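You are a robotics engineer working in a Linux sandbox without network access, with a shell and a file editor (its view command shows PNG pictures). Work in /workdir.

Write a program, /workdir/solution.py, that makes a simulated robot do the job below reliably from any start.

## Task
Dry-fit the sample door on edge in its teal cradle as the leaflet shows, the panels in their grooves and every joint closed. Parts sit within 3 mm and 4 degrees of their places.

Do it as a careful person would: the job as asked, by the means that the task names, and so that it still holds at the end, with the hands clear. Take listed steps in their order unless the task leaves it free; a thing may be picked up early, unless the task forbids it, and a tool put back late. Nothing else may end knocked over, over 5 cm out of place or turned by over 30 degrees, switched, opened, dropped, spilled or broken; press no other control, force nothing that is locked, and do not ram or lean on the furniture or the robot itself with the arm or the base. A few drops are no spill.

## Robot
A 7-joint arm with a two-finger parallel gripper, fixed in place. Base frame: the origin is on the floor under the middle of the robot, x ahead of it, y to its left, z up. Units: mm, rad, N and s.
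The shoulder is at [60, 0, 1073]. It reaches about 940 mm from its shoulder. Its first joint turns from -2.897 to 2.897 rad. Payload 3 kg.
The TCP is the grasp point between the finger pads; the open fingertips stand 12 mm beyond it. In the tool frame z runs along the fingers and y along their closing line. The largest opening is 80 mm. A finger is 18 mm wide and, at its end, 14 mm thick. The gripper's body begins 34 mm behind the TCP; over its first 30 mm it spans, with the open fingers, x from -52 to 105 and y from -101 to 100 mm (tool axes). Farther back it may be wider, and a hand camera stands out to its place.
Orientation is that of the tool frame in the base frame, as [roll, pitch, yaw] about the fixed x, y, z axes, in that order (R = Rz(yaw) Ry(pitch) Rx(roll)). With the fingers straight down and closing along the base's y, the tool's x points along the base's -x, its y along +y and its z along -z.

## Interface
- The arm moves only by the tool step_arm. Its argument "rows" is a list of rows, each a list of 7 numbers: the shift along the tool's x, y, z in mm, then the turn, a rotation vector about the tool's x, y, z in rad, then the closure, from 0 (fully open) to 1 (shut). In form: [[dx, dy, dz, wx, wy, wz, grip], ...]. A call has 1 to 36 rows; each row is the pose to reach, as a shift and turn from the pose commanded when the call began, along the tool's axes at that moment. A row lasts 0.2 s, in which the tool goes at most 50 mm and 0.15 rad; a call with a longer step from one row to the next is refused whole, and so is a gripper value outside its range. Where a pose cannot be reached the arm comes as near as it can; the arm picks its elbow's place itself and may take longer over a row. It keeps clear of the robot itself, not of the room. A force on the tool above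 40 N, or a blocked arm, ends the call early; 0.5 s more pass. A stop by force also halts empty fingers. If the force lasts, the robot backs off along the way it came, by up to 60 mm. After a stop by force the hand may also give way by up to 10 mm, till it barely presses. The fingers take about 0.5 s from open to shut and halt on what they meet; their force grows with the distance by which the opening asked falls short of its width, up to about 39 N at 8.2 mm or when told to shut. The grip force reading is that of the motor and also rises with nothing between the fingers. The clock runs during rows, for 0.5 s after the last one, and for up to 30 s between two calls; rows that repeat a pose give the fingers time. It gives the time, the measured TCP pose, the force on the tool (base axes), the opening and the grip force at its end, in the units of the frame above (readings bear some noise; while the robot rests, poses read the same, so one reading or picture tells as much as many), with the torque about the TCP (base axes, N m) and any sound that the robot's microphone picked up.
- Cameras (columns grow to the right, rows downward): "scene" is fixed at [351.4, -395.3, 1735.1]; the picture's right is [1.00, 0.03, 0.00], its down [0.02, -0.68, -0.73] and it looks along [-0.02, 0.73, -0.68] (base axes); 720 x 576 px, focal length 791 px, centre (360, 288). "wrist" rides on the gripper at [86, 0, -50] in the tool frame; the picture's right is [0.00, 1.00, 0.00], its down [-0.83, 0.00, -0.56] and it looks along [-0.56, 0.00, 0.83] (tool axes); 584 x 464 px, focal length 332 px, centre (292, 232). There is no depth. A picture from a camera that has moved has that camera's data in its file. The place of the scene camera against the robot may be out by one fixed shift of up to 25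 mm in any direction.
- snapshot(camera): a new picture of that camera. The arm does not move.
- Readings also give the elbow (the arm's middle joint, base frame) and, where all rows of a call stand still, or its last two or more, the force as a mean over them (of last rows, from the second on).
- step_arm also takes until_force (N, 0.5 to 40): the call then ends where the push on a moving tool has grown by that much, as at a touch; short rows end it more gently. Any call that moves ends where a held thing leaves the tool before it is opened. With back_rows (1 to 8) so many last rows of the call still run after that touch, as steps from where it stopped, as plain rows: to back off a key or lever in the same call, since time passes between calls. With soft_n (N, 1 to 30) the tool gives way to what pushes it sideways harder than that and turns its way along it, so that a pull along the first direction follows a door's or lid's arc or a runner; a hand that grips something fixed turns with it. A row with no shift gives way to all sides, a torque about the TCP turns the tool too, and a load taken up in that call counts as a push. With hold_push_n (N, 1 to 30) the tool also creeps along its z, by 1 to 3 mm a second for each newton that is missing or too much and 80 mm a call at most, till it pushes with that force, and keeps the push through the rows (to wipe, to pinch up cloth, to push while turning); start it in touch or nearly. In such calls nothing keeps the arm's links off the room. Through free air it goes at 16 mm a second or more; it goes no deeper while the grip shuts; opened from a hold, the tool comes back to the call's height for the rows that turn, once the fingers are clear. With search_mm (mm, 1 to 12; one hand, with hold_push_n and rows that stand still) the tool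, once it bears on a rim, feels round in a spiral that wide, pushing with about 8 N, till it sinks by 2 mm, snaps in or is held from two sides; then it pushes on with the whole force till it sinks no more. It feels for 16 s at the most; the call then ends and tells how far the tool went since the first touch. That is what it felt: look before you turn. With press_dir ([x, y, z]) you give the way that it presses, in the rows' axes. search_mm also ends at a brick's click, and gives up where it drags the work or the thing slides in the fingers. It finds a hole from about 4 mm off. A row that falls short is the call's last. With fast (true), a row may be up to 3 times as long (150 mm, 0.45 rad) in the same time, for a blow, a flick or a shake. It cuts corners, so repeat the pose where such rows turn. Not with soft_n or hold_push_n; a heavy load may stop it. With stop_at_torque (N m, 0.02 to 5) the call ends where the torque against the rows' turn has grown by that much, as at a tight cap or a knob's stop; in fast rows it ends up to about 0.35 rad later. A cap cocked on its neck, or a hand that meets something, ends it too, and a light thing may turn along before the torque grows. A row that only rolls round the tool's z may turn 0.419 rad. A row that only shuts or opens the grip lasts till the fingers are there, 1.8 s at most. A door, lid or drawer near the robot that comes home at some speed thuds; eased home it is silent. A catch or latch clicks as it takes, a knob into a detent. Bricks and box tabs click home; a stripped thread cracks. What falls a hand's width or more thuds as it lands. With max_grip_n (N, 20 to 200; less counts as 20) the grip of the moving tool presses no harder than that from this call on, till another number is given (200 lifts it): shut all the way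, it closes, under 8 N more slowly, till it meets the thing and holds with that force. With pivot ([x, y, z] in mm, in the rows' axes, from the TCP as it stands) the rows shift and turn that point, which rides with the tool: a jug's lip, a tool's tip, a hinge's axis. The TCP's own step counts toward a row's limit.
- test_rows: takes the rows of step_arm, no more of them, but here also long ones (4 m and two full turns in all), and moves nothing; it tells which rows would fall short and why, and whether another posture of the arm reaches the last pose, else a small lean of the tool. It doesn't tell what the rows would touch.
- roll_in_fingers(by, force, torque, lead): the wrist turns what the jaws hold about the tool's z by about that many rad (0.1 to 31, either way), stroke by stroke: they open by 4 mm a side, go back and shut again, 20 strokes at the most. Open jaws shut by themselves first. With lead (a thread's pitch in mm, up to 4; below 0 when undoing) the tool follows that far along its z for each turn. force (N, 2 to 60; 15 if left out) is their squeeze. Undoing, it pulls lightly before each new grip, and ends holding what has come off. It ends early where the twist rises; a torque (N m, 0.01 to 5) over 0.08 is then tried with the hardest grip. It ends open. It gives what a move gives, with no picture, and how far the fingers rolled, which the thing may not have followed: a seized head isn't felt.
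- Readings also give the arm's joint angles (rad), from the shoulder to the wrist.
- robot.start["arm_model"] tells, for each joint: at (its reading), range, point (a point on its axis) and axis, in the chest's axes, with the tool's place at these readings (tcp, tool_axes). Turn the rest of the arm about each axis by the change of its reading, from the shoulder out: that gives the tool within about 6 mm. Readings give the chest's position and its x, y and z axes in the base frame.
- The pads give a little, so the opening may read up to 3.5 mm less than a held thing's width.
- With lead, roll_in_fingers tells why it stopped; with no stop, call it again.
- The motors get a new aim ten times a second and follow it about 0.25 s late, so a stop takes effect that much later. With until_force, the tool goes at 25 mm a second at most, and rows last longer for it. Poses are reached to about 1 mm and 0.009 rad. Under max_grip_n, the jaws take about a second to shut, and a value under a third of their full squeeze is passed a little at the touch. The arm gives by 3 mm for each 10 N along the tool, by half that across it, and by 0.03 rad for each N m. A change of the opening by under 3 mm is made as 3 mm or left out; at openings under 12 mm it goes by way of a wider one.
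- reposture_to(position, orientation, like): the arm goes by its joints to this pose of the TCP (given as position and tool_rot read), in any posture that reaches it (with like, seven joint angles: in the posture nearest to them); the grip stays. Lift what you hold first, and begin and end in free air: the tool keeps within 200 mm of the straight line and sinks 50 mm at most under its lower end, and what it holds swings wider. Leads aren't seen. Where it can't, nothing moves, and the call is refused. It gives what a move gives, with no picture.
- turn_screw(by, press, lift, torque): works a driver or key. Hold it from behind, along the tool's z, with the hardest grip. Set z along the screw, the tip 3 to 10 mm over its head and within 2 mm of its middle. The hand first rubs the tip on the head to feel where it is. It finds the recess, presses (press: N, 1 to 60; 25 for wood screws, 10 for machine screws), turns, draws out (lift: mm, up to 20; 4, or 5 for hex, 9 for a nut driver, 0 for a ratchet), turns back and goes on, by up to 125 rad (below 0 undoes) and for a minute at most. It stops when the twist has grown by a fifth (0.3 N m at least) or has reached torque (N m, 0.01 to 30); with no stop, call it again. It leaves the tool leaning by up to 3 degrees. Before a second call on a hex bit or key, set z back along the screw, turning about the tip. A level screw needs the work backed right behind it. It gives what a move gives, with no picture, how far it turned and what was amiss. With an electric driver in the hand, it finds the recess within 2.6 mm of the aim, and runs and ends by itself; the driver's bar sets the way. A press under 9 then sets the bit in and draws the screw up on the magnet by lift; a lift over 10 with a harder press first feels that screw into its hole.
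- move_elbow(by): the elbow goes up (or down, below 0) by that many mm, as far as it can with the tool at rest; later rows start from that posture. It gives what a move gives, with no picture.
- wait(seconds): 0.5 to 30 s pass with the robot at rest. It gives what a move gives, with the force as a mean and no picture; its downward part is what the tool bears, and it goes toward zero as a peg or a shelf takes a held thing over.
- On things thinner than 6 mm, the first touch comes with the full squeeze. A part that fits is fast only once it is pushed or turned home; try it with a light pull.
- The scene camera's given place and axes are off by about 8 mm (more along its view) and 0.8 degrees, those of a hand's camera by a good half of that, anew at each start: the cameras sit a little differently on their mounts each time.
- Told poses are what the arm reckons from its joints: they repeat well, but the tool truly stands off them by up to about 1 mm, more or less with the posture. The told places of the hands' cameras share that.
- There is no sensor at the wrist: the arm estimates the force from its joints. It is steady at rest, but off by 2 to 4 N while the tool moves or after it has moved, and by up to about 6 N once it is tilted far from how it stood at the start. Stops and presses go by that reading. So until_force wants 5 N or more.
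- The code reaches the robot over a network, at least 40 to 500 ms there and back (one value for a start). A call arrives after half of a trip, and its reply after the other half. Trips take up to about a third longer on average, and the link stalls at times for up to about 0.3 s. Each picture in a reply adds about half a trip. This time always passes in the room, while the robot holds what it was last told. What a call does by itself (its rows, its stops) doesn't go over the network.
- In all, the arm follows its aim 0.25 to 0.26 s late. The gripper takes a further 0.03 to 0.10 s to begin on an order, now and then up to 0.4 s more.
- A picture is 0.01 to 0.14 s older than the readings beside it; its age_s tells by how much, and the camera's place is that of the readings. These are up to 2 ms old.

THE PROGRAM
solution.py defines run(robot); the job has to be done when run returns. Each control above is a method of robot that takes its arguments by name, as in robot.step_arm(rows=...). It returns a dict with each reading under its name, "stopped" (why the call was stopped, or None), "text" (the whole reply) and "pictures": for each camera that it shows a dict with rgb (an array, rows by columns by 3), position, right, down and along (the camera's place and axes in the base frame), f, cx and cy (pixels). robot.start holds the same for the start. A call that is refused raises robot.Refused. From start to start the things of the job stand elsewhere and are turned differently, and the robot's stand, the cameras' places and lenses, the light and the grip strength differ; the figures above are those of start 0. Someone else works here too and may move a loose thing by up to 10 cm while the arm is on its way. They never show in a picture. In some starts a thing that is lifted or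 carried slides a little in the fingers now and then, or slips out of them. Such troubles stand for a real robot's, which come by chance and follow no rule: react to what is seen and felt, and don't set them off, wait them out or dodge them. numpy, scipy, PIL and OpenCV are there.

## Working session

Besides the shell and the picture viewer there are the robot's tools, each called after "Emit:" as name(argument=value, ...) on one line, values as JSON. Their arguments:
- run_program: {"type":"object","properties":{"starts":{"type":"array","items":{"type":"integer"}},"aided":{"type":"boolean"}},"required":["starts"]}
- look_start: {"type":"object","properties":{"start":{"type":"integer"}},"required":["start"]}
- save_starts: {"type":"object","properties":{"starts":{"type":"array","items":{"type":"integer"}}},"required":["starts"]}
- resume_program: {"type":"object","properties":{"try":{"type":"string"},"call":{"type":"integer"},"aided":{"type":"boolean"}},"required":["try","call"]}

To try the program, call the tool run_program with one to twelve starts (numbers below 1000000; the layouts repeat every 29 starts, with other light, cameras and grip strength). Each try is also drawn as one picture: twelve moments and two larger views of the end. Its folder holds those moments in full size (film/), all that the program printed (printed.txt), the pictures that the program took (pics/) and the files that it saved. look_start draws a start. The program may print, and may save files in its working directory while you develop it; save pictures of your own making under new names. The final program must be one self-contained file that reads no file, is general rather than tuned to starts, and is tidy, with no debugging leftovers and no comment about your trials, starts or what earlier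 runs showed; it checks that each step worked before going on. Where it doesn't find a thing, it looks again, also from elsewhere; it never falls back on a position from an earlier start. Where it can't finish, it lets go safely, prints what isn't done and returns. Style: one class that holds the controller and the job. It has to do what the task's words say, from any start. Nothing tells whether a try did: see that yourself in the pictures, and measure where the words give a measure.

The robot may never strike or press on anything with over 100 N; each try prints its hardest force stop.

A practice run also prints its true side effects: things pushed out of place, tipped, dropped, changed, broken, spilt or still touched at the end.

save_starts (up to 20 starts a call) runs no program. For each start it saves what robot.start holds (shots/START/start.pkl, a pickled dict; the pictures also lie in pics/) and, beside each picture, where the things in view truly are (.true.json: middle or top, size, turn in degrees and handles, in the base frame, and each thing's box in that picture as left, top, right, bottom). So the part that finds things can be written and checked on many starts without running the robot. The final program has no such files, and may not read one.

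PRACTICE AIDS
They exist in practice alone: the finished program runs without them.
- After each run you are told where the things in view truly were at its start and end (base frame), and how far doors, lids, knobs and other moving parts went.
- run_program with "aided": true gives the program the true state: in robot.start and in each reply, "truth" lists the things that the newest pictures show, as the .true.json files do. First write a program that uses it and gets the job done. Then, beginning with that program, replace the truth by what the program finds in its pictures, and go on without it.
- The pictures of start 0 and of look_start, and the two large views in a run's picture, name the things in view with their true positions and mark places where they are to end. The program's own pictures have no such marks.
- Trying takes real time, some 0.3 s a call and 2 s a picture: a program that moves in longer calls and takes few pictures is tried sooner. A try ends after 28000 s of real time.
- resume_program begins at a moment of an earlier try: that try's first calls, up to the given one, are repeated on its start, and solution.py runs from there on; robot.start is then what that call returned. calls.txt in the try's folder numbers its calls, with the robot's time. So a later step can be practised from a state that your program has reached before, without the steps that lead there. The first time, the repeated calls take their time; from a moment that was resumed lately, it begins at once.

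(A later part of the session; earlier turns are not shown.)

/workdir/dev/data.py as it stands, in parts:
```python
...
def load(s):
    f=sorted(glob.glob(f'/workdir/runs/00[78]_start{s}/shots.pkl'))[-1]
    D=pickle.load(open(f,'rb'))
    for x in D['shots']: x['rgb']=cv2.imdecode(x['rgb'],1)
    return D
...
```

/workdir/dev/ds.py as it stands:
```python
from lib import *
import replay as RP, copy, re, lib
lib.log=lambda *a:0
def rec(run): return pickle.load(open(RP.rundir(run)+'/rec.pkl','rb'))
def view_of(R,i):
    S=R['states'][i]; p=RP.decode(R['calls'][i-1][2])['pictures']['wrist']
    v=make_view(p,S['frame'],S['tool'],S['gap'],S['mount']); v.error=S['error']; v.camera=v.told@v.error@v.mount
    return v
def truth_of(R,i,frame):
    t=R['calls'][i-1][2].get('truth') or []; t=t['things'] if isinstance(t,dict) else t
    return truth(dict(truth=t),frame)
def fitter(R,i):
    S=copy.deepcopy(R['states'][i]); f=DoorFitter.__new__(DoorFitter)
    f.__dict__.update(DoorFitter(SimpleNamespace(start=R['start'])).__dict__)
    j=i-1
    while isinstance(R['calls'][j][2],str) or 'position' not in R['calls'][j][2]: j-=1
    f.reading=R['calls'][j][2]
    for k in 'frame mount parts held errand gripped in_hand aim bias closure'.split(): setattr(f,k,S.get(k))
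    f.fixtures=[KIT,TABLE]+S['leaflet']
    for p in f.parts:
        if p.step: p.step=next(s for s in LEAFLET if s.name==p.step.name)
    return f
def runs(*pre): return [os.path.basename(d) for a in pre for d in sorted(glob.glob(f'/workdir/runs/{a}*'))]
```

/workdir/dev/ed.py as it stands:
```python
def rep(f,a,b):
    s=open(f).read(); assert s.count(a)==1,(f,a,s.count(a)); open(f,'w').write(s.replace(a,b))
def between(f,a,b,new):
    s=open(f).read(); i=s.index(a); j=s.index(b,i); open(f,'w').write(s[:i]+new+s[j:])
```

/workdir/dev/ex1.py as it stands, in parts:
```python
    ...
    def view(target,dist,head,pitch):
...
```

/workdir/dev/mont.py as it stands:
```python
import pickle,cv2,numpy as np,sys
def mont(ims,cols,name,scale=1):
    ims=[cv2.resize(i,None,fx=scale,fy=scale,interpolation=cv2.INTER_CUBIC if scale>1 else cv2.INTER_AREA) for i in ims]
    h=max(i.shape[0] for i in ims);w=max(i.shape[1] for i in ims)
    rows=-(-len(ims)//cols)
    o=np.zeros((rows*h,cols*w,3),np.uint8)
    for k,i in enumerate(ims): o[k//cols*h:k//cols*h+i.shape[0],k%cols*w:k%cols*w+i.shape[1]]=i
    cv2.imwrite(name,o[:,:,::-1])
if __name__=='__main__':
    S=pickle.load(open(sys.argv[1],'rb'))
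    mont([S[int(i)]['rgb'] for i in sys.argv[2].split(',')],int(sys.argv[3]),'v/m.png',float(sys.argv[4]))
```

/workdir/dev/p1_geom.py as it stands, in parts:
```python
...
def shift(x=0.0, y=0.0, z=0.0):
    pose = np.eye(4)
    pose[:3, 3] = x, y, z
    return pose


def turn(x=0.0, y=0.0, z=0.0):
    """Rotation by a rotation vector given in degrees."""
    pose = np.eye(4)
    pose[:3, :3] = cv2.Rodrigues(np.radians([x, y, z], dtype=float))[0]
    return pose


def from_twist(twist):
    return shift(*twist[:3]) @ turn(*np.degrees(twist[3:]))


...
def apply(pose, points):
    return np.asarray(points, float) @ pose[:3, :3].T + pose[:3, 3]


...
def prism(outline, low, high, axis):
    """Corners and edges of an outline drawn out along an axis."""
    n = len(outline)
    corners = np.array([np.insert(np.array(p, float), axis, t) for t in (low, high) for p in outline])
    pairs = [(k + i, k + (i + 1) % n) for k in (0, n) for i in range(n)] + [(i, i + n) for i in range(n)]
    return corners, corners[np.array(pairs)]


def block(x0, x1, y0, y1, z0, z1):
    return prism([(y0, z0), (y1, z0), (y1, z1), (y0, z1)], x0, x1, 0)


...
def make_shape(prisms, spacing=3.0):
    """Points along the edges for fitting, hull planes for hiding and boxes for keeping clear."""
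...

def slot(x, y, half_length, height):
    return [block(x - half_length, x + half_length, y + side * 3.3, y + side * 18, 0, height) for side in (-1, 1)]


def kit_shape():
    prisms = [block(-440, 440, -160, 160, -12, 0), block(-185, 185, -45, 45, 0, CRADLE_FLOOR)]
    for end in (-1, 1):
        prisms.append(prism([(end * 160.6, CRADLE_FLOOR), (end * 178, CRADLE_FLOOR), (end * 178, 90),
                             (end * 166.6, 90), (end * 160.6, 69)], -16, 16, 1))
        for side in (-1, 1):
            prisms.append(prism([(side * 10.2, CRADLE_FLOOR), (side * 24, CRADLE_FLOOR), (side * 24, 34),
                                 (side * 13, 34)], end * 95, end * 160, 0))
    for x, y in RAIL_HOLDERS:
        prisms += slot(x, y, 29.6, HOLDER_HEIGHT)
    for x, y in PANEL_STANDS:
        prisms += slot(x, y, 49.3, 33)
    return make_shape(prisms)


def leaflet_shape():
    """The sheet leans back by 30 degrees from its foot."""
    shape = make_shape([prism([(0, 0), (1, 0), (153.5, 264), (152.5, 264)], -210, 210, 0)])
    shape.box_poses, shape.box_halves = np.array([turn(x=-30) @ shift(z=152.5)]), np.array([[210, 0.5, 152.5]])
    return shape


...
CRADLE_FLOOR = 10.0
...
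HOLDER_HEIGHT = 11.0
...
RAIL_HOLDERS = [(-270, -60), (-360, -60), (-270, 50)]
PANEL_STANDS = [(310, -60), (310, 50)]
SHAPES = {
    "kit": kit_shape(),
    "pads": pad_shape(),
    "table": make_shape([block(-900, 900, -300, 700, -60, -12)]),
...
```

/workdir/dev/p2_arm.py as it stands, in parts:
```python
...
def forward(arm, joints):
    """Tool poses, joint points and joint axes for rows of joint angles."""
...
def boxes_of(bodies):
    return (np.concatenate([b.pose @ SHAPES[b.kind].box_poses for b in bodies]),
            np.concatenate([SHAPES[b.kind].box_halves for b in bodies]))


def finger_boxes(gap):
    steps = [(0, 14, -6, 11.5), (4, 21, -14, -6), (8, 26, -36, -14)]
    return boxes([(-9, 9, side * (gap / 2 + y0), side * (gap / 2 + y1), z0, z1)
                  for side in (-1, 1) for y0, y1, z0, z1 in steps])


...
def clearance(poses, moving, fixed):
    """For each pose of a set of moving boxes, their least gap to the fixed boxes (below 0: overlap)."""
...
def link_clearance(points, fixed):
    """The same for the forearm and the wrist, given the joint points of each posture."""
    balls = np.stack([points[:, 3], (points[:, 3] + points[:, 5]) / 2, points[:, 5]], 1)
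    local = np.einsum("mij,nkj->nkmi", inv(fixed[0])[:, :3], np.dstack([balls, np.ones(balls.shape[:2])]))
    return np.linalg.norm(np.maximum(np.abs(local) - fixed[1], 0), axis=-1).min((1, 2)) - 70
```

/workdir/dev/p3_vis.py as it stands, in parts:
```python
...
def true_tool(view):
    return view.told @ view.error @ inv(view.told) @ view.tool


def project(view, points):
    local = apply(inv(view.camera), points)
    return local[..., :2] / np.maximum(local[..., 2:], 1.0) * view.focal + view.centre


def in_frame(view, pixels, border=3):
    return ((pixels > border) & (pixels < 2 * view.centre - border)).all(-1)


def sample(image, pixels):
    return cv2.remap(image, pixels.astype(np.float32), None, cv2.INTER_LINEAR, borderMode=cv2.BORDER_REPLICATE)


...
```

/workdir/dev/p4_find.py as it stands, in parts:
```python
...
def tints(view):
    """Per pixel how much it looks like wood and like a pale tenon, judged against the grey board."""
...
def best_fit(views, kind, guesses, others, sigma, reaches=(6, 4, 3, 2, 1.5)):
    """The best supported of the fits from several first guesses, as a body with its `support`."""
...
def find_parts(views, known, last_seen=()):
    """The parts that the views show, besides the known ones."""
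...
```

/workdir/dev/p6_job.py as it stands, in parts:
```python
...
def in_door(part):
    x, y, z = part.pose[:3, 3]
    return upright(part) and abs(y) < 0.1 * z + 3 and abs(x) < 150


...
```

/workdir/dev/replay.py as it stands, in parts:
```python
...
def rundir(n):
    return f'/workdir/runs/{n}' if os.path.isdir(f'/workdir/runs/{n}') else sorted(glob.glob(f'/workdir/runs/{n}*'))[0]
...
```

```bash
cd /workdir/dev; cat > t110.py <<'E'
from ds import *
for run in runs('017','018','019'):
    R=rec(run); ids=sorted(R['states'])
    i=next((i for i in ids if R['states'][i]['where']=='inspect' and any(in_door(p) and 'rail' in p.kind for p in R['states'][i]['parts'])),None)
    if not i: continue
    f=fitter(R,i); j=i-1
    while R['calls'][j-1][0]=='reposture_to': j-=1
    if R['calls'][j][0]!='reposture_to' or isinstance(R['calls'][j][2],str): continue
    q0=np.array(R['calls'][j-1][2]['joint angles']); q1=np.array(R['calls'][j][1]['like'])
    ob=boxes_of([p for p in f.parts if in_door(p) and 'rail' in p.kind])
    T,P,_=forward(f.arm,np.linspace(q0,q1,41)); T=inv(f.frame)@T
    a,b,c=clearance(T,finger_boxes(80),ob),clearance(T,HAND,ob),link_clearance(apply(inv(f.frame),P),ob)
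    print(run,j+1,'fing',a.min().round(),a.argmin(),'hand',b.min().round(),b.argmin(),'link',c.min().round(),'sink',(T[[0,-1],2,3].min()-T[:,2,3].min()).round(),(q1-q0).round(1),'THUD'*('thud' in R['calls'][j][2]['text']))
E
python t110.py
```

```text
017_start10 86 fing 13.0 6 hand 51.0 0 link 164.0 sink 1.0 [-0.5 -0.8  0.3  0.4 -1.1  0.4  0.6] 
017_start16 82 fing 15.0 2 hand 46.0 0 link 159.0 sink 0.0 [-0.2 -0.5  0.   0.4 -1.4  0.3  1.1] 
017_start19 117 fing 16.0 0 hand 51.0 0 link 164.0 sink 0.0 [-0.3 -0.8 -0.   0.6 -1.6  0.4  1. ] 
017_start2 148 fing 12.0 6 hand 43.0 0 link 156.0 sink 0.0 [-0.2 -0.8  0.   0.2 -0.8  0.6  0.4] 
017_start20 173 fing 13.0 4 hand 50.0 0 link 163.0 sink 0.0 [-0.3 -0.7  0.3  0.4 -0.3  0.3 -0. ] 
017_start22 80 fing 13.0 2 hand 45.0 0 link 166.0 sink 0.0 [-0.4 -0.9  0.1  0.7  1.5  0.3  4.2] 
017_start23 222 fing 16.0 9 hand 44.0 0 link 167.0 sink 0.0 [ 0.1 -0.  -0.2  0.   0.  -0.1 -0.1] 
017_start25 81 fing 16.0 0 hand 51.0 0 link 175.0 sink 0.0 [-0.3 -0.9 -0.1  0.6  1.6  0.2  4.1] 
017_start4 86 fing 15.0 10 hand 50.0 0 link 165.0 sink 0.0 [ 0.  -0.1 -0.   0.  -0.   0.  -0. ] 
017_start5 84 fing 17.0 0 hand 45.0 0 link 157.0 sink 0.0 [-0.2 -0.6  0.1  0.4 -1.3  0.4  0.9] 
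017_start6 174 fing 17.0 0 hand 50.0 0 link 162.0 sink 0.0 [-0.3 -0.5  0.1  0.3 -0.9  0.2  0.6] 
017_start8 103 fing 14.0 1 hand 44.0 0 link 165.0 sink 0.0 [-0.1 -0.8 -0.2  0.6  1.6  0.1  4.2] 
018_start0 113 fing 15.0 7 hand 58.0 7 link 173.0 sink 28.0 [ 0.6 -0.5 -0.8  0.3  0.7 -0.1 -0.6] 
018_start1 84 fing 13.0 2 hand 49.0 0 link 161.0 sink 0.0 [-0.4 -0.9  0.1  0.6 -1.3  0.6  0.7] 
018_start11 103 fing 12.0 8 hand 52.0 5 link 164.0 sink 23.0 [-0.4 -0.9  0.2  0.2 -0.8  0.7  0.4] 
018_start14 102 fing 16.0 6 hand 36.0 10 link 152.0 sink 43.0 [ 0.8 -0.5 -1.   0.3  0.7 -0.1 -0.6] 
018_start19 83 fing 18.0 0 hand 55.0 0 link 166.0 sink 0.0 [-0.5 -0.9  0.2  0.6 -1.6  0.2  1. ] 
018_start2 101 fing 15.0 19 hand 44.0 0 link 155.0 sink 0.0 [ 0.1 -0.1 -0.1  0.   0.   0.  -0.1] 
018_start21 74 fing 13.0 3 hand 37.0 2 link 146.0 sink 79.0 [ 0.9 -0.9 -1.   0.3  0.8 -0.4 -0.6] 
018_start22 74 fing 13.0 2 hand 39.0 2 link 145.0 sink 130.0 [ 1.4 -1.4 -1.6  0.3  1.2 -0.3 -0.9] THUD
018_start28 74 fing 15.0 3 hand 39.0 8 link 142.0 sink 54.0 [ 0.9 -0.7 -1.1  0.3  0.6 -0.2 -0.4] 
018_start4 74 fing 12.0 3 hand 51.0 0 link 168.0 sink 33.0 [ 0.8 -0.9 -1.   0.7  1.1 -0.4 -0.7] 
018_start8 120 fing 12.0 3 hand 44.0 3 link 152.0 sink 128.0 [ 0.9 -1.2 -1.1  0.3  1.  -0.4 -0.9] 
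018_start9 111 fing 12.0 3 hand 51.0 0 link 163.0 sink 0.0 [-0.2 -0.6  0.1  0.2 -0.5  0.3  0.2] 
019_start101 79 fing 14.0 6 hand 33.0 11 link 150.0 sink 44.0 [ 0.8 -0.5 -1.   0.3  0.7 -0.1 -0.6] 
019_start102 81 fing 16.0 7 hand 52.0 0 link 164.0 sink 0.0 [-0.2 -0.6  0.1  0.3 -0.9  0.3  0.5] 
019_start103 80 fing 15.0 9 hand 43.0 0 link 157.0 sink 0.0 [-0.1 -0.1  0.1  0.   0.1 -0.  -0. ] 
019_start104 85 fing 18.0 0 hand 54.0 0 link 164.0 sink 0.0 [-0.3 -0.7  0.1  0.5 -0.4  0.4 -0. ] 
019_start105 112 fing 16.0 0 hand 53.0 0 link 166.0 sink 0.0 [-0.2 -0.6 -0.1  0.3 -1.3  0.4  0.8] 
019_start106 101 fing 16.0 0 hand 50.0 0 link 162.0 sink 0.0 [-0.3 -0.8 -0.1  0.6 -1.7  0.4  1.1] 
019_start107 124 fing 18.0 0 hand 52.0 0 link 165.0 sink 0.0 [ 0.1 -0.7 -0.3  0.7  1.2 -0.2 -1. ] 
019_start108 82 fing 15.0 2 hand 38.0 2 link 147.0 sink 79.0 [ 0.9 -0.9 -1.   0.3  0.8 -0.4 -0.6] 
019_start109 80 fing 13.0 3 hand 44.0 3 link 152.0 sink 121.0 [ 0.9 -1.1 -1.1  0.3  1.  -0.4 -0.8] 
019_start110 80 fing 14.0 4 hand 35.0 7 link 140.0 sink 72.0 [ 0.9 -0.8 -1.1  0.2  0.5 -0.2 -0.4] THUD
019_start111 129 fing 15.0 0 hand 52.0 0 link 166.0 sink 0.0 [-0.2 -0.4  0.1  0.2 -0.5  0.2  0.3] 
```

```bash
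cd /workdir/dev; cat > mklost.py <<'E'
# cases of a survey after a drop: (run, look ids, truth)
from ds import *
cases=[]
for run in runs('016','017','018','019'):
    try: R=rec(run); R['states']
    except Exception: continue
    L=open(RP.rundir(run)+'/log.txt').read().splitlines()
    ev=[(int(l.split()[0]),l) for l in L if 'DROPPED' in l or 'slipped' in l]
    st=[int(l.split()[0]) for l in L if l.split()[1:2]==['stock']]
    for c,l in ev:
        e=next((s for s in st if s>c),None)
        if e is None: continue
        ids=[i for i in sorted(R['states']) if c<i<=e and R['states'][i]['where'] not in('inspect','hover','check_hold')]
        kind=re.search('(bottom stile|top stile|end rail|mid rail|panel)',l).group(1)
        fr=R['states'][ids[0]]['frame']; T={}
        for i in ids:
            for t in truth_of(R,i,fr): T[(t[0],*np.round(t[1]/8))]=t
        T=list(T.values())
        before=R['states'][max(i for i in R['states'] if i<=c)]['parts']
        new=[t for t in T if kind.split()[-1] in t[0] and not any(np.linalg.norm(p.pose[:3,3]-t[1])<6 for p in before+R['states'][ids[0]]['parts'] if kind.split()[-1] in p.kind)]
        cases.append(dict(run=run,call=c,ids=ids,kind=kind,truth=T,new=new))
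        print(len(cases)-1,run,c,kind,len(ids),[(t[1].round(),round(t[2]),t[3]) for t in new],'' if T else 'no truth')
pickle.dump(cases,open('cache/lost.pkl','wb'))
E
python mklost.py
```

```text
0 016_start1 89 panel 5 [] 
1 016_start13 70 end rail 5 [(array([-134.,  -66.,   15.]), -83, 91)] Traceback (most recent call last):
  File "/workdir/dev/mklost.py", line 15, in <module>
    fr=R['states'][ids[0]]['frame']; T={}
                   ~~~^^^
IndexError: list index out of range
```

```bash
cd /workdir/dev; sed -i "s/^        kind=re.search/        if not ids: continue\n        kind=re.search/" mklost.py; python mklost.py | sed 's/array//g; s/  */ /g'
```

```text
0 016_start1 89 panel 5 [] 
1 016_start13 70 end rail 5 [(([-134., -66., 15.]), -83, 91)] 
2 016_start18 21 bottom stile 5 [] 
3 016_start18 203 panel 5 [(([83., 64., 32.]), 0, 63)] 
4 016_start26 189 mid rail 5 [(([-82., -94., 9.]), -80, 90)] 
5 016_start26 318 end rail 10 [(([ 23., -39., 32.]), -90, 90)] 
6 017_start2 306 top stile 5 [(([127., 95., 9.]), 2, 90)] 
7 017_start20 112 end rail 5 [(([-65., -59., 16.]), -90, 90)] 
8 017_start20 252 mid rail 5 [] 
9 017_start6 42 top stile 5 [] 
10 018_start0 64 end rail 10 [(([-464., -420., -723.]), -118, 90)] 
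11 018_start0 206 panel 10 [(([327., 11., 29.]), -90, 90)] 
12 018_start0 247 top stile 10 [(([189., 87., 23.]), 1, 180)] 
13 018_start1 19 bottom stile 10 [(([ 23., -101., 9.]), 5, 90)] 
14 018_start1 193 panel 10 [(([284., -3., 67.]), 0, 60)] 
15 018_start1 271 end rail 10 [(([-135., 6., 74.]), 0, 172), (([-228., -140., 22.]), 82, 90), (([ -37., -113., 9.]), 103, 90)] 
16 018_start1 352 top stile 10 [(([ 23., -492., -677.]), -124, 90), (([197., 93., 22.]), 0, 180)] 
17 018_start11 63 end rail 5 [(([-126., -106., 9.]), -108, 90)] 
18 018_start11 202 panel 5 [(([ 179., -120., 3.]), -91, 90)] 
19 018_start11 234 top stile 5 [(([192., 90., 22.]), 0, 180)] 
20 018_start14 64 end rail 5 [(([-415., -79., 9.]), -174, 90)] 
21 018_start14 113 panel 5 [(([67., 22., 83.]), 0, 70)] 
22 018_start14 271 top stile 10 [(([165., 112., 17.]), -4, 96)] 
23 018_start19 93 panel 5 [(([16., 34., 75.]), 0, 0)] 
24 018_start19 139 mid rail 5 [(([-276., -41., 23.]), 22, 101)] 
25 018_start19 237 end rail 5 [(([-119., -148., 10.]), -143, 90)] 
26 018_start19 309 top stile 5 [(([168., 83., 31.]), -1, 175)] 
27 018_start2 64 end rail 5 [(([-318., -155., 9.]), 18, 90)] 
28 018_start2 134 mid rail 5 [(([-228., 81., 19.]), -34, 100)] 
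29 018_start2 250 panel 5 [(([160., -29., 63.]), 88, 90)] 
30 018_start2 280 top stile 5 [(([208., 90., 22.]), 1, 180)] 
31 018_start2 308 top stile 5 [(([154., 77., 22.]), 6, 180)] 
32 018_start21 106 mid rail 5 [(([-385., -133., 14.]), 22, 98)] 
33 018_start21 202 panel 5 [(([270., 5., 38.]), 2, 90)] 
34 018_start21 282 top stile 5 [(([202., 91., 22.]), 0, 180)] 
35 018_start22 204 end rail 5 [(([-170., -77., 10.]), -112, 90)] 
36 018_start22 254 panel 5 [(([277., -46., 100.]), 0, 0)] 
37 018_start22 283 top stile 5 [(([137., 99., 10.]), 7, 90)] 
38 018_start28 85 panel 5 [(([185., 80., 46.]), -2, 59)] 
39 018_start4 84 panel 5 [(([ 28., 111., 32.]), -11, 90)] 
40 018_start4 179 end rail 5 [(([-236., -116., 10.]), -70, 90)] 
41 018_start4 233 top stile 5 [(([185., 101., 29.]), -8, 175)] 
42 018_start8 63 end rail 5 [(([-51., -56., 17.]), 90, 90)] 
43 018_start8 245 panel 5 [(([285., -61., 65.]), 0, 0)] 
44 018_start8 395 top stile 5 [(([186., 89., 23.]), 1, 180)] 
45 018_start9 62 end rail 10 [(([-24., 42., 41.]), 0, 52)] 
46 018_start9 189 panel 10 [] 
47 018_start9 224 panel 5 [(([327., 9., 27.]), -90, 90)] 
48 018_start9 253 top stile 5 [(([189., 89., 22.]), 0, 180)] 
49 019_start100 19 bottom stile 10 [] no truth
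50 019_start104 45 top stile 5 [] no truth
51 019_start104 227 mid rail 5 [] no truth
52 019_start105 43 top stile 5 [] no truth
53 019_start105 195 end rail 5 [] no truth
54 019_start105 223 end rail 5 [] no truth
```

```bash
cd /workdir/dev; cat > lostlib.py <<'E'
from ds import *
from mont import mont
CASES=pickle.load(open('cache/lost.pkl','rb'))
def case(n):
    fn=f'cache/lost{n}.pkl'
    if not os.path.exists(fn):
        c=CASES[n]; R=rec(c['run'])
        pickle.dump(dict(states={i:R['states'][i] for i in c['ids']},calls={i-1:R['calls'][i-1] for i in c['ids']},start={k:v for k,v in R['start'].items() if k!='pictures'},
            last=next(r for n_,k,r in R['calls'][:c['ids'][-1]][::-1] if not isinstance(r,str) and 'position' in r)),open(fn,'wb'))
    R=pickle.load(open(fn,'rb')); c=CASES[n]
    return c,R,[view_of(R,i) for i in c['ids']]
def crop(v,p,im=None,half=110,size=250):
    u=project(v,[p])[0]; d=apply(inv(v.camera),p)[2]; h=half*v.focal/d
    im=v.image.clip(0,255).astype(np.uint8) if im is None else im; s=im.shape[1]/v.image.shape[1]
    M=np.array([[size/2/h/s,0,size/2-u[0]*size/2/h],[0,size/2/h/s,size/2-u[1]*size/2/h]])
    return cv2.warpAffine(im,M,(size,size),flags=cv2.INTER_AREA)
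def label(im,t): return cv2.putText(np.ascontiguousarray(im),str(t),(3,14),0,.5,(255,255,0))
E
python - <<'E'
from lostlib import *
out=[]
for n in (3,11,14,18,21,23,29,33,36,38,39,43,47,5,45):
    c,R,V=case(n); p=c['new'][0][1]
    for k in ((0,4) if p[0]>120 else (0,3)): out.append(label(crop(V[k],p,half=130,size=210),n))
mont(out,6,'/workdir/v/m.png',1)
E
```

```text
(no output)
```

View /workdir/v/m.png

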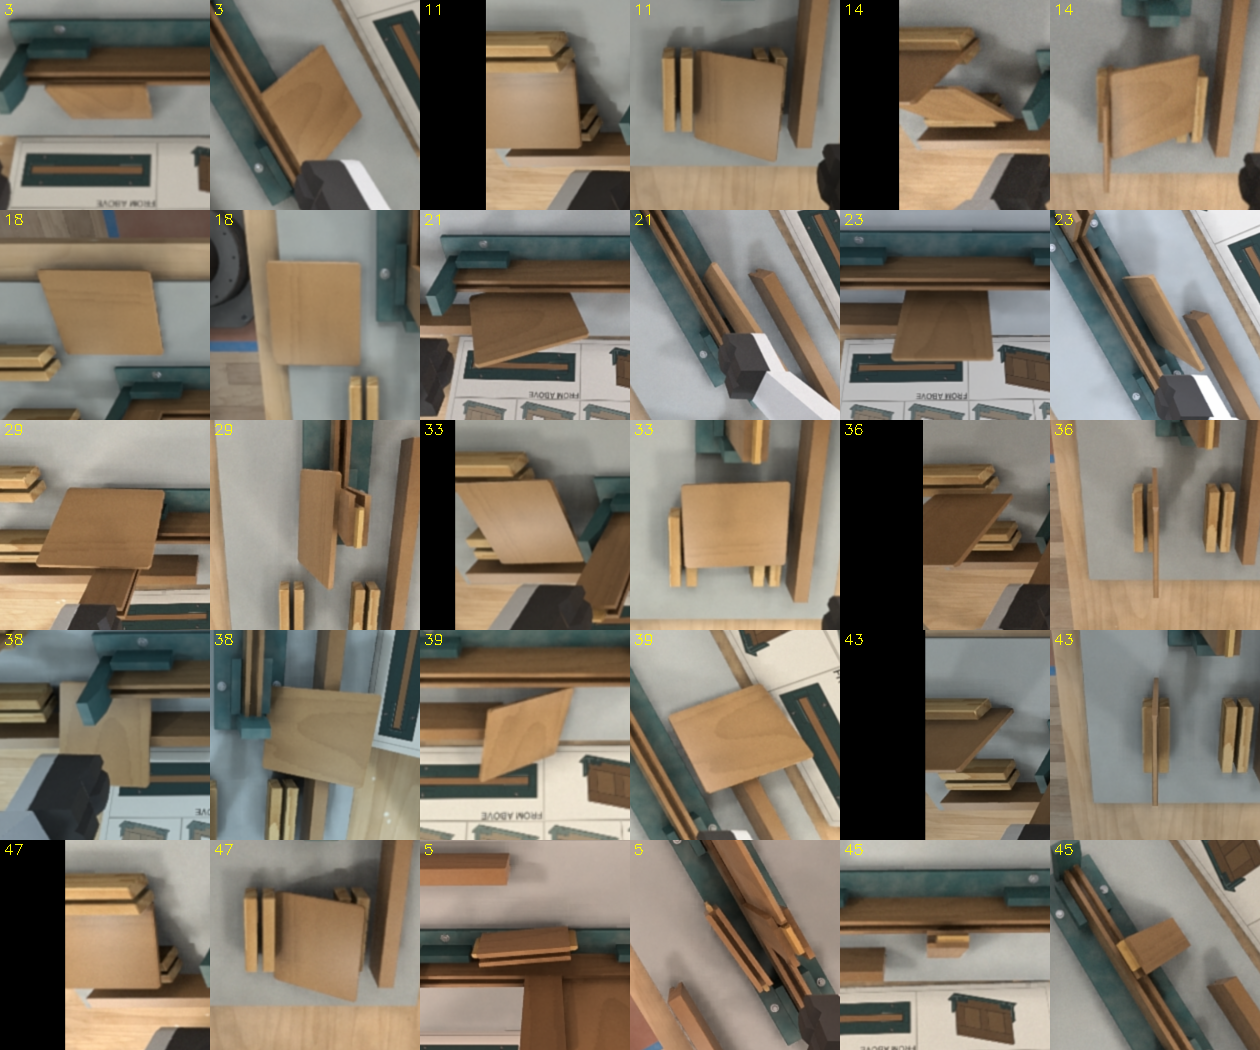

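```bash
cd /workdir/dev; cat > n_search.py <<'E'
def silhouette(view, solids):
    """1 where the picture shows one of these shapes, each given with its pose and a margin in pixels."""
    mask = np.zeros(view.image.shape[:2], np.float32)
    for shape, pose, margin in solids:
        for corners in shape.corners:
            outline = cv2.convexHull(project(view, apply(pose, corners)).astype(np.int32))
            cv2.polylines(cv2.fillConvexPoly(mask, outline, 1), [outline], True, 1, margin)
    return mask


def stray_wood(view, known):
    """Per pixel 1 for wood on the board that no known body accounts for, -1 where no part is, 0 where that can't be told."""
    board, cradle, slots = (silhouette(view, [(SHAPES[kind], np.eye(4), 3)]) for kind in ("board", "cradle", "slots"))
    fingers = silhouette(view, [(view.fingers, true_tool(view), 15)])
    others = silhouette(view, [(SHAPES[b.kind], b.pose, 3) for b in known])
    wood = tints(view)[..., 0]
    bare = np.maximum(cv2.erode(board, np.ones((7, 7))), cradle) * (1 - np.maximum(slots, others))
    return (wood * bare - (1 - wood) * (1 - np.maximum(cradle, np.maximum(slots, others)))) * (1 - fingers)
E
python - <<'E'
from ed import *
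between('p1_geom.py','def kit_shape','def leaflet_shape','''def cradle():
    prisms = [block(-185, 185, -45, 45, 0, CRADLE_FLOOR)]
    for end in (-1, 1):
        prisms.append(prism([(end * 160.6, CRADLE_FLOOR), (end * 178, CRADLE_FLOOR), (end * 178, 90),
                             (end * 166.6, 90), (end * 160.6, 69)], -16, 16, 1))
        for side in (-1, 1):
            prisms.append(prism([(side * 10.2, CRADLE_FLOOR), (side * 24, CRADLE_FLOOR), (side * 24, 34),
                                 (side * 13, 34)], end * 95, end * 160, 0))
    return prisms


''')
between('p1_geom.py','def slot(','def cradle','''def slots(places, half_length, height):
    return [block(x - half_length, x + half_length, y + side * 3.3, y + side * 18, 0, height)
            for x, y in places for side in (-1, 1)]


''')
rep('p1_geom.py','''SHAPES = {
    "kit": kit_shape(),
''','''BOARD = [block(-440, 440, -160, 160, -12, 0)]
SLOTS = slots(RAIL_HOLDERS, 29.6, HOLDER_HEIGHT) + slots(PANEL_STANDS, 49.3, 33)
SHAPES = {
    "kit": make_shape(BOARD + cradle() + SLOTS),
    "board": make_shape(BOARD),
    "cradle": make_shape(cradle()),
    "slots": make_shape(SLOTS),
''')
E
cat >> lostlib.py <<'E'
def known_of(c,R):
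    S=R['states'][c['ids'][-1]]; S0=R['states'][c['ids'][0]]
    P=[p for p in S0['parts'] if not c['truth'] or any(np.linalg.norm(p.pose[:3,3]-t[1])<5 for t in c['truth'])]
    return copy.deepcopy(P),S['leaflet']
E
python - <<'E'
from lostlib import *
exec(open('n_search.py').read())
out=[]
for n in (11,18,21,38,5,6):
    c,R,V=case(n); p=c['new'][0][1]; K,L=known_of(c,R); print(n,len(K))
    for k in ((0,4) if p[0]>120 else (0,3)):
        E=stray_wood(V[k],K+L); g=V[k].image.mean(2,keepdims=True)*.5
        out.append(label((g+np.dstack([E.clip(0,1),0*E,(-E).clip(0,1)])*127).astype(np.uint8),n))
mont(out,4,'/workdir/v/m.png',.55)
E
```

```text
11 5
18 6
21 6
38 6
5 6
6 6
```

View /workdir/v/m.png

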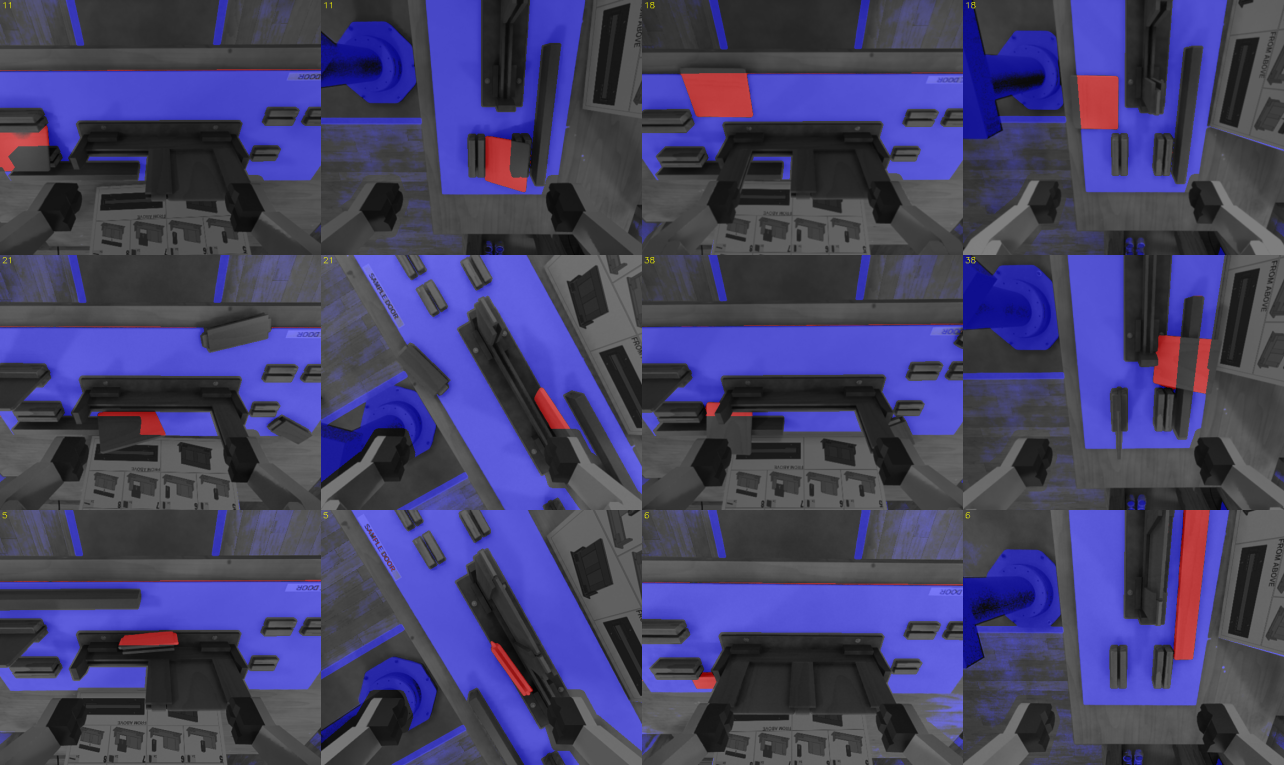

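```bash
cd /workdir/dev; cat > n_search.py <<'E'
HALF_SIZE = {"stile": (160, 9.5, 22.5), "rail": (22.5, 9.5, 58), "panel": (55.2, 3, 64.5)}
HALF_TURNS = [np.eye(4), turn(x=180), turn(y=180), turn(z=180)]
def silhouette(view, solids):
    """1 where the picture shows one of these shapes, each given with its pose and a margin in pixels."""
    mask = np.zeros(view.image.shape[:2], np.float32)
    for shape, pose, margin in solids:
        for corners in shape.corners:
            outline = cv2.convexHull(project(view, apply(pose, corners)).astype(np.int32))
            cv2.polylines(cv2.fillConvexPoly(mask, outline, 1), [outline], True, 1, margin)
    return mask


def stray_wood(view, known):
    """Per pixel 1 for wood on the board that no known body accounts for, -1 where no part is, 0 where that can't be told."""
    board, cradle, slots = (silhouette(view, [(SHAPES[kind], np.eye(4), 3)]) for kind in ("board", "cradle", "slots"))
    wooden = np.maximum(slots, silhouette(view, [(SHAPES[b.kind], b.pose, 3) for b in known]))
    wood = tints(view)[..., 0]
    signs = wood * np.maximum(cv2.erode(board, np.ones((13, 13))), cradle) - (1 - wood) * (1 - cradle)
    return signs * (1 - wooden) * (1 - silhouette(view, [(view.fingers, true_tool(view), 15)]))


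def stray_poses(views, kind, known, groups=GROUPS, size=SIZE):
    """Rough poses in which a part would cover the stray wood in all views; each group of guesses closes in on one."""
    half = np.array(HALF_SIZE[kind.split()[-1]])
    cells = np.array(list(product(*[np.linspace(-1, 1, 2 * n + 1)[1::2] for n in np.ceil((half / 2) ** 0.5).astype(int)])))
    maps = [cv2.GaussianBlur(stray_wood(view, known), (0, 0), 1.5) for view in views]
    random = np.random.default_rng(0)

    def cover(points):
        for view, signs in zip(views, maps):
            pixels = project(view, points)
            yield sample(signs, pixels) * in_frame(view, pixels)

    places = random.uniform([-460, -180, 0], [460, 180, 130], (300, 300, 3))
    places = places.reshape(-1, 3)[np.argsort(sum(cover(places)), None)[-groups * size:]]
    places = random.permutation(places)
    turns = Rotation.random(len(places), random)
    for spread in np.geomspace(25, 1.5, ROUNDS):
        axes = turns.as_matrix()
        points = places[:, None] + (cells * half) @ axes.transpose(0, 2, 1)
        merit = -30 * np.maximum(0, np.abs(axes[:, 2]) @ half - places[:, 2] - 4)
        for view, covered in zip(views, cover(points)):
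            rays = view.camera[:3, 3] - places
            area = np.abs((rays[:, None] @ axes)[:, 0]) @ (half.prod() / half) / np.linalg.norm(rays, axis=1)
            merit += area * covered.mean(1)
        order = np.argsort(-merit.reshape(groups, size)) + size * np.arange(groups)[:, None]
        best = [shift(*places[i]) @ from_twist(np.r_[0, 0, 0, turns[i].as_rotvec()]) for i in order[:, 0]]
        parents = np.tile(order[:, :size // 10], 10).ravel()
        noise = random.normal(size=(len(places), 6)) * spread * random.random((len(places), 1))
        places = places[parents] + noise[:, :3] / 2
        turns = turns[parents] * Rotation.from_rotvec(noise[:, 3:] / np.linalg.norm(half) * np.linalg.norm(half) / np.sqrt(half @ half - half ** 2))
    return best, merit[order[:, 0]]
E
cat > tl.py <<'E'
from lostlib import *
GROUPS,SIZE,ROUNDS=10,300,20
exec(open('n_search.py').read())
out=[]
for n in map(int,sys.argv[1:]):
    c,R,V=case(n); K,L=known_of(c,R); t=time.time()
    P,m=stray_poses(V,c['kind'],K+L); t1=time.time()-t
    p=c['new'][0][1] if c['new'] else P[m.argmax()][:3,3]
    F=[best_fit(V,c['kind'] if 'rail' not in c['kind'] else 'rail',[q],[KIT]+K+L,[10,10,10,10,10,10],(12,9,6,4,3,2,1.5)) for q in P]
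    o=np.argsort(-m)
    print(n,c['kind'][:5],len(V),f'{t1:.1f} {time.time()-t:.0f}s',' '.join(f"{np.linalg.norm(P[i][:3,3]-p):.0f}>{np.linalg.norm(F[i].pose[:3,3]-p):.0f}:{F[i].support:.2f}" for i in o),flush=True)
E
(python tl.py 3 11 14 18 21 23 29 33 36 38 39 43 47 > ../v/a.txt & python tl.py 1 5 6 7 13 22 24 26 28 37 41 42 45 49 > ../v/b.txt; wait); cat ../v/a.txt ../v/b.txt
```

```text
3 panel 5 1.7 3s 29>21:0.48 26>21:0.47 25>21:0.47 27>22:0.47 21>20:0.47 31>2:0.62 31>3:0.56 31>3:0.56 30>2:0.63 30>2:0.63
11 panel 10 3.2 4s 5>1:0.78 6>1:0.78 6>1:0.78 6>1:0.78 5>1:0.78 4>1:0.78 5>1:0.78 4>1:0.78 7>6:0.50 7>6:0.49
14 panel 10 3.0 5s 527>528:0.22 428>429:0.25 428>429:0.24 425>427:0.18 428>426:0.21 429>426:0.20 413>413:0.23 417>414:0.19 409>413:0.20 418>414:0.20
18 panel 5 1.6 2s 8>0:0.74 8>0:0.74 8>0:0.75 8>0:0.75 8>0:0.75 9>0:0.74 11>0:0.74 10>0:0.74 10>1:0.43 9>3:0.43
21 panel 5 1.5 2s 17>1:0.79 18>1:0.78 18>1:0.78 17>1:0.88 16>1:0.79 12>1:0.88 7>1:0.88 4>1:0.88 41>50:0.33 16>13:0.38
23 panel 5 1.6 3s 15>0:0.82 15>0:0.82 15>0:0.82 16>0:0.82 37>39:0.38 23>11:0.54 22>11:0.48 19>11:0.47 23>11:0.53 50>57:0.18
29 panel 5 1.6 2s 15>1:0.82 15>1:0.82 15>1:0.82 15>1:0.82 16>1:0.82 15>1:0.82 30>25:0.46 31>25:0.46 27>22:0.49 7>9:0.47
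33 panel 5 1.6 2s 17>18:0.60 19>1:0.77 19>1:0.77 20>1:0.77 20>1:0.77 19>1:0.77 18>1:0.77 22>1:0.77 12>3:0.43 6>1:0.77
36 panel 5 1.5 2s 11>7:0.48 10>7:0.49 11>7:0.49 13>1:0.74 14>1:0.74 8>11:0.55 9>11:0.55 4>1:0.74 15>14:0.43 15>7:0.49
38 panel 5 1.5 2s 21>1:0.74 21>1:0.74 22>1:0.74 21>1:0.74 21>1:0.74 20>1:0.74 34>18:0.44 32>14:0.43 7>2:0.80 13>12:0.44
39 panel 5 1.4 2s 27>36:0.45 27>36:0.45 27>36:0.45 27>35:0.45 27>35:0.45 11>1:0.74 12>1:0.74 29>28:0.36 16>12:0.50 16>12:0.50
43 panel 5 1.5 2s 6>4:0.68 6>4:0.68 11>20:0.43 11>16:0.42 12>2:0.40 14>8:0.43 18>22:0.42 19>22:0.43 22>21:0.43 45>26:0.45
47 panel 5 1.4 2s 8>3:0.71 8>4:0.71 8>3:0.70 8>4:0.70 8>3:0.70 7>4:0.70 8>4:0.71 2>4:0.71 11>4:0.70 3>13:0.64
1 end r 5 1.6 2s 2>1:0.74 2>1:0.74 2>1:0.74 2>1:0.74 3>1:0.74 3>1:0.74 3>1:0.74 3>1:0.74 3>1:0.74 2>1:0.74
5 end r 10 3.2 5s 24>24:0.49 25>25:0.50 24>25:0.50 24>24:0.49 24>25:0.50 24>25:0.50 24>25:0.51 13>1:0.83 12>1:0.83 12>1:0.83
6 top s 5 2.3 3s 10>1:0.80 12>12:0.80 7>4:0.78 5>1:0.86 10>3:0.81 10>11:0.83 6>1:0.80 23>9:0.78 24>10:0.79 34>25:0.76
7 end r 5 1.5 2s 2>2:0.68 2>2:0.68 1>2:0.68 2>2:0.68 1>2:0.68 2>2:0.67 2>2:0.68 2>2:0.68 1>2:0.68 1>2:0.68
13 botto 10 4.2 6s 11>1:0.71 11>1:0.71 11>1:0.74 11>1:0.71 11>1:0.74 12>1:0.74 12>1:0.74 9>1:0.71 6>1:0.74 45>42:0.66
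22 top s 10 4.4 6s 23>6:0.56 22>12:0.42 23>6:0.57 20>12:0.42 20>12:0.42 20>6:0.57 20>12:0.42 20>12:0.42 20>12:0.42 20>12:0.42
24 mid r 5 1.4 2s 7>1:0.76 8>1:0.76 7>1:0.76 6>1:0.75 6>1:0.76 7>1:0.75 6>1:0.76 309>306:0.33 308>307:0.33 309>307:0.33
26 top s 5 2.0 3s 76>74:0.47 76>74:0.48 76>74:0.47 71>68:0.40 71>68:0.34 71>68:0.34 69>68:0.41 42>45:0.48 43>48:0.40 100>94:0.31
28 mid r 5 1.4 2s 7>1:0.77 7>1:0.77 7>1:0.77 7>1:0.77 7>1:0.77 7>1:0.77 7>1:0.77 7>1:0.77 7>1:0.77 7>1:0.77
37 top s 5 2.0 3s 14>1:0.75 12>2:0.80 13>1:0.75 12>2:0.80 15>1:0.75 5>1:0.75 4>1:0.75 14>1:0.75 16>2:0.81 25>14:0.67
41 top s 5 1.8 3s 76>82:0.38 75>81:0.39 75>82:0.38 75>81:0.38 76>82:0.37 74>82:0.38 74>81:0.38 64>63:0.29 78>82:0.38 94>81:0.39
42 end r 5 1.4 2s 11>0:0.77 11>0:0.77 11>0:0.77 11>0:0.77 11>0:0.77 4>0:0.77 4>0:0.77 4>0:0.77 5>0:0.77 4>0:0.77
45 end r 10 2.9 4s 9>3:0.59 9>3:0.59 9>3:0.59 9>3:0.59 9>3:0.59 9>3:0.59 9>3:0.59 9>3:0.59 9>3:0.59 9>3:0.59
49 botto 10 4.1 6s 0>9:0.64 1>6:0.69 1>6:0.69 0>8:0.64 1>7:0.68 1>5:0.69 3>6:0.63 7>14:0.87 37>32:0.58 41>46:0.62
```

```bash
cd /workdir/dev; cat > tl2.py <<'E'
from lostlib import *
for n in map(int,sys.argv[1:]):
    c,R,V=case(n); S0=R['states'][c['ids'][0]]; t=time.time()
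    if not c['truth']: continue
    P=copy.deepcopy(S0['parts']); fitted=[p for p in P if in_door(p)]; last=[p for p in P if not in_door(p)]
    F=find_parts(V[:5],fitted,last)
    s=''
    for f in F:
        d=min([np.linalg.norm(f.pose[:3,3]-t_[1]) for t_ in c['truth'] if f.kind.split()[-1] in t_[0]]+[999])
        if d>3.5 or f.support<0.6: s+=f" {f.kind}{f.pose[:3,3].round()} d{d:.0f} s{f.support:.2f}"
    print(n,c['kind'],len(fitted)+len(F),s,flush=True)
E
(python tl2.py $(seq 0 2 48) > ../v/a.txt & python tl2.py $(seq 1 2 48) > ../v/b.txt; wait); cat ../v/a.txt ../v/b.txt | sort -n | awk '$4!=7 && $3!=7 || NF>4'
```

```text
5 end rail 6 
6 top stile 7  top stile[ 59. 133.  35.] d82 s0.51
10 end rail 6 
11 panel 5 
12 top stile 6 
13 bottom stile 6  panel[311. -60.  64.] d0 s0.60 mid rail[ -82. -110.    9.] d99 s0.52
14 panel 3  panel[310. -61.  66.] d2 s0.47
15 end rail 2 
16 top stile 1 
22 top stile 6 
37 top stile 7  top stile[131.  82.  24.] d23 s0.54
39 panel 7  top stile[218.  96.  21.] d2 s0.55
43 panel 7  panel[303. -61.  65.] d17 s0.47
45 end rail 6 
46 panel 6 
```

```bash
cd /workdir/dev; cat ../v/a.txt ../v/b.txt | sort -n | grep -E "^(3|18|21|23|29|33|36|38|47) "; grep -E "^(221|267|110) stock" ../runs/018_start11/log.txt ../runs/018_start2/log.txt ../runs/018_start19/log.txt | cut -c1-260
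```

```text
3 panel 7 
18 panel 7 
21 panel 7 
23 panel 7 
29 panel 7 
33 panel 7 
36 panel 7 
38 panel 7 
47 panel 7 
../runs/018_start11/log.txt:221 stock [bot[-0 0 33]0.69 pan[-69 -0 109]0.72 end[-138 0 110]0.72 mid[0 -0 110]0.78 end[138 -0 110]0.64 top[218 96 21]0.81 pan[-68 0 109]0.82]
../runs/018_start2/log.txt:267 stock [bot[-0 0 33]0.83 pan[-70 -0 109]0.79 end[-138 0 110]0.78 mid[0 -0 110]0.77 end[136 0 110]0.66 top[219 96 20]0.83 pan[-70 0 109]0.87]
../runs/018_start19/log.txt:110 stock [bot[-0 0 33]0.78 end[-137 0 110]0.48 pan[310 -60 65]0.75 top[218 96 21]0.68 end[-300 128 11]0.78 mid[-389 -135 10]0.80 pan[312 -60 63]0.76]
```

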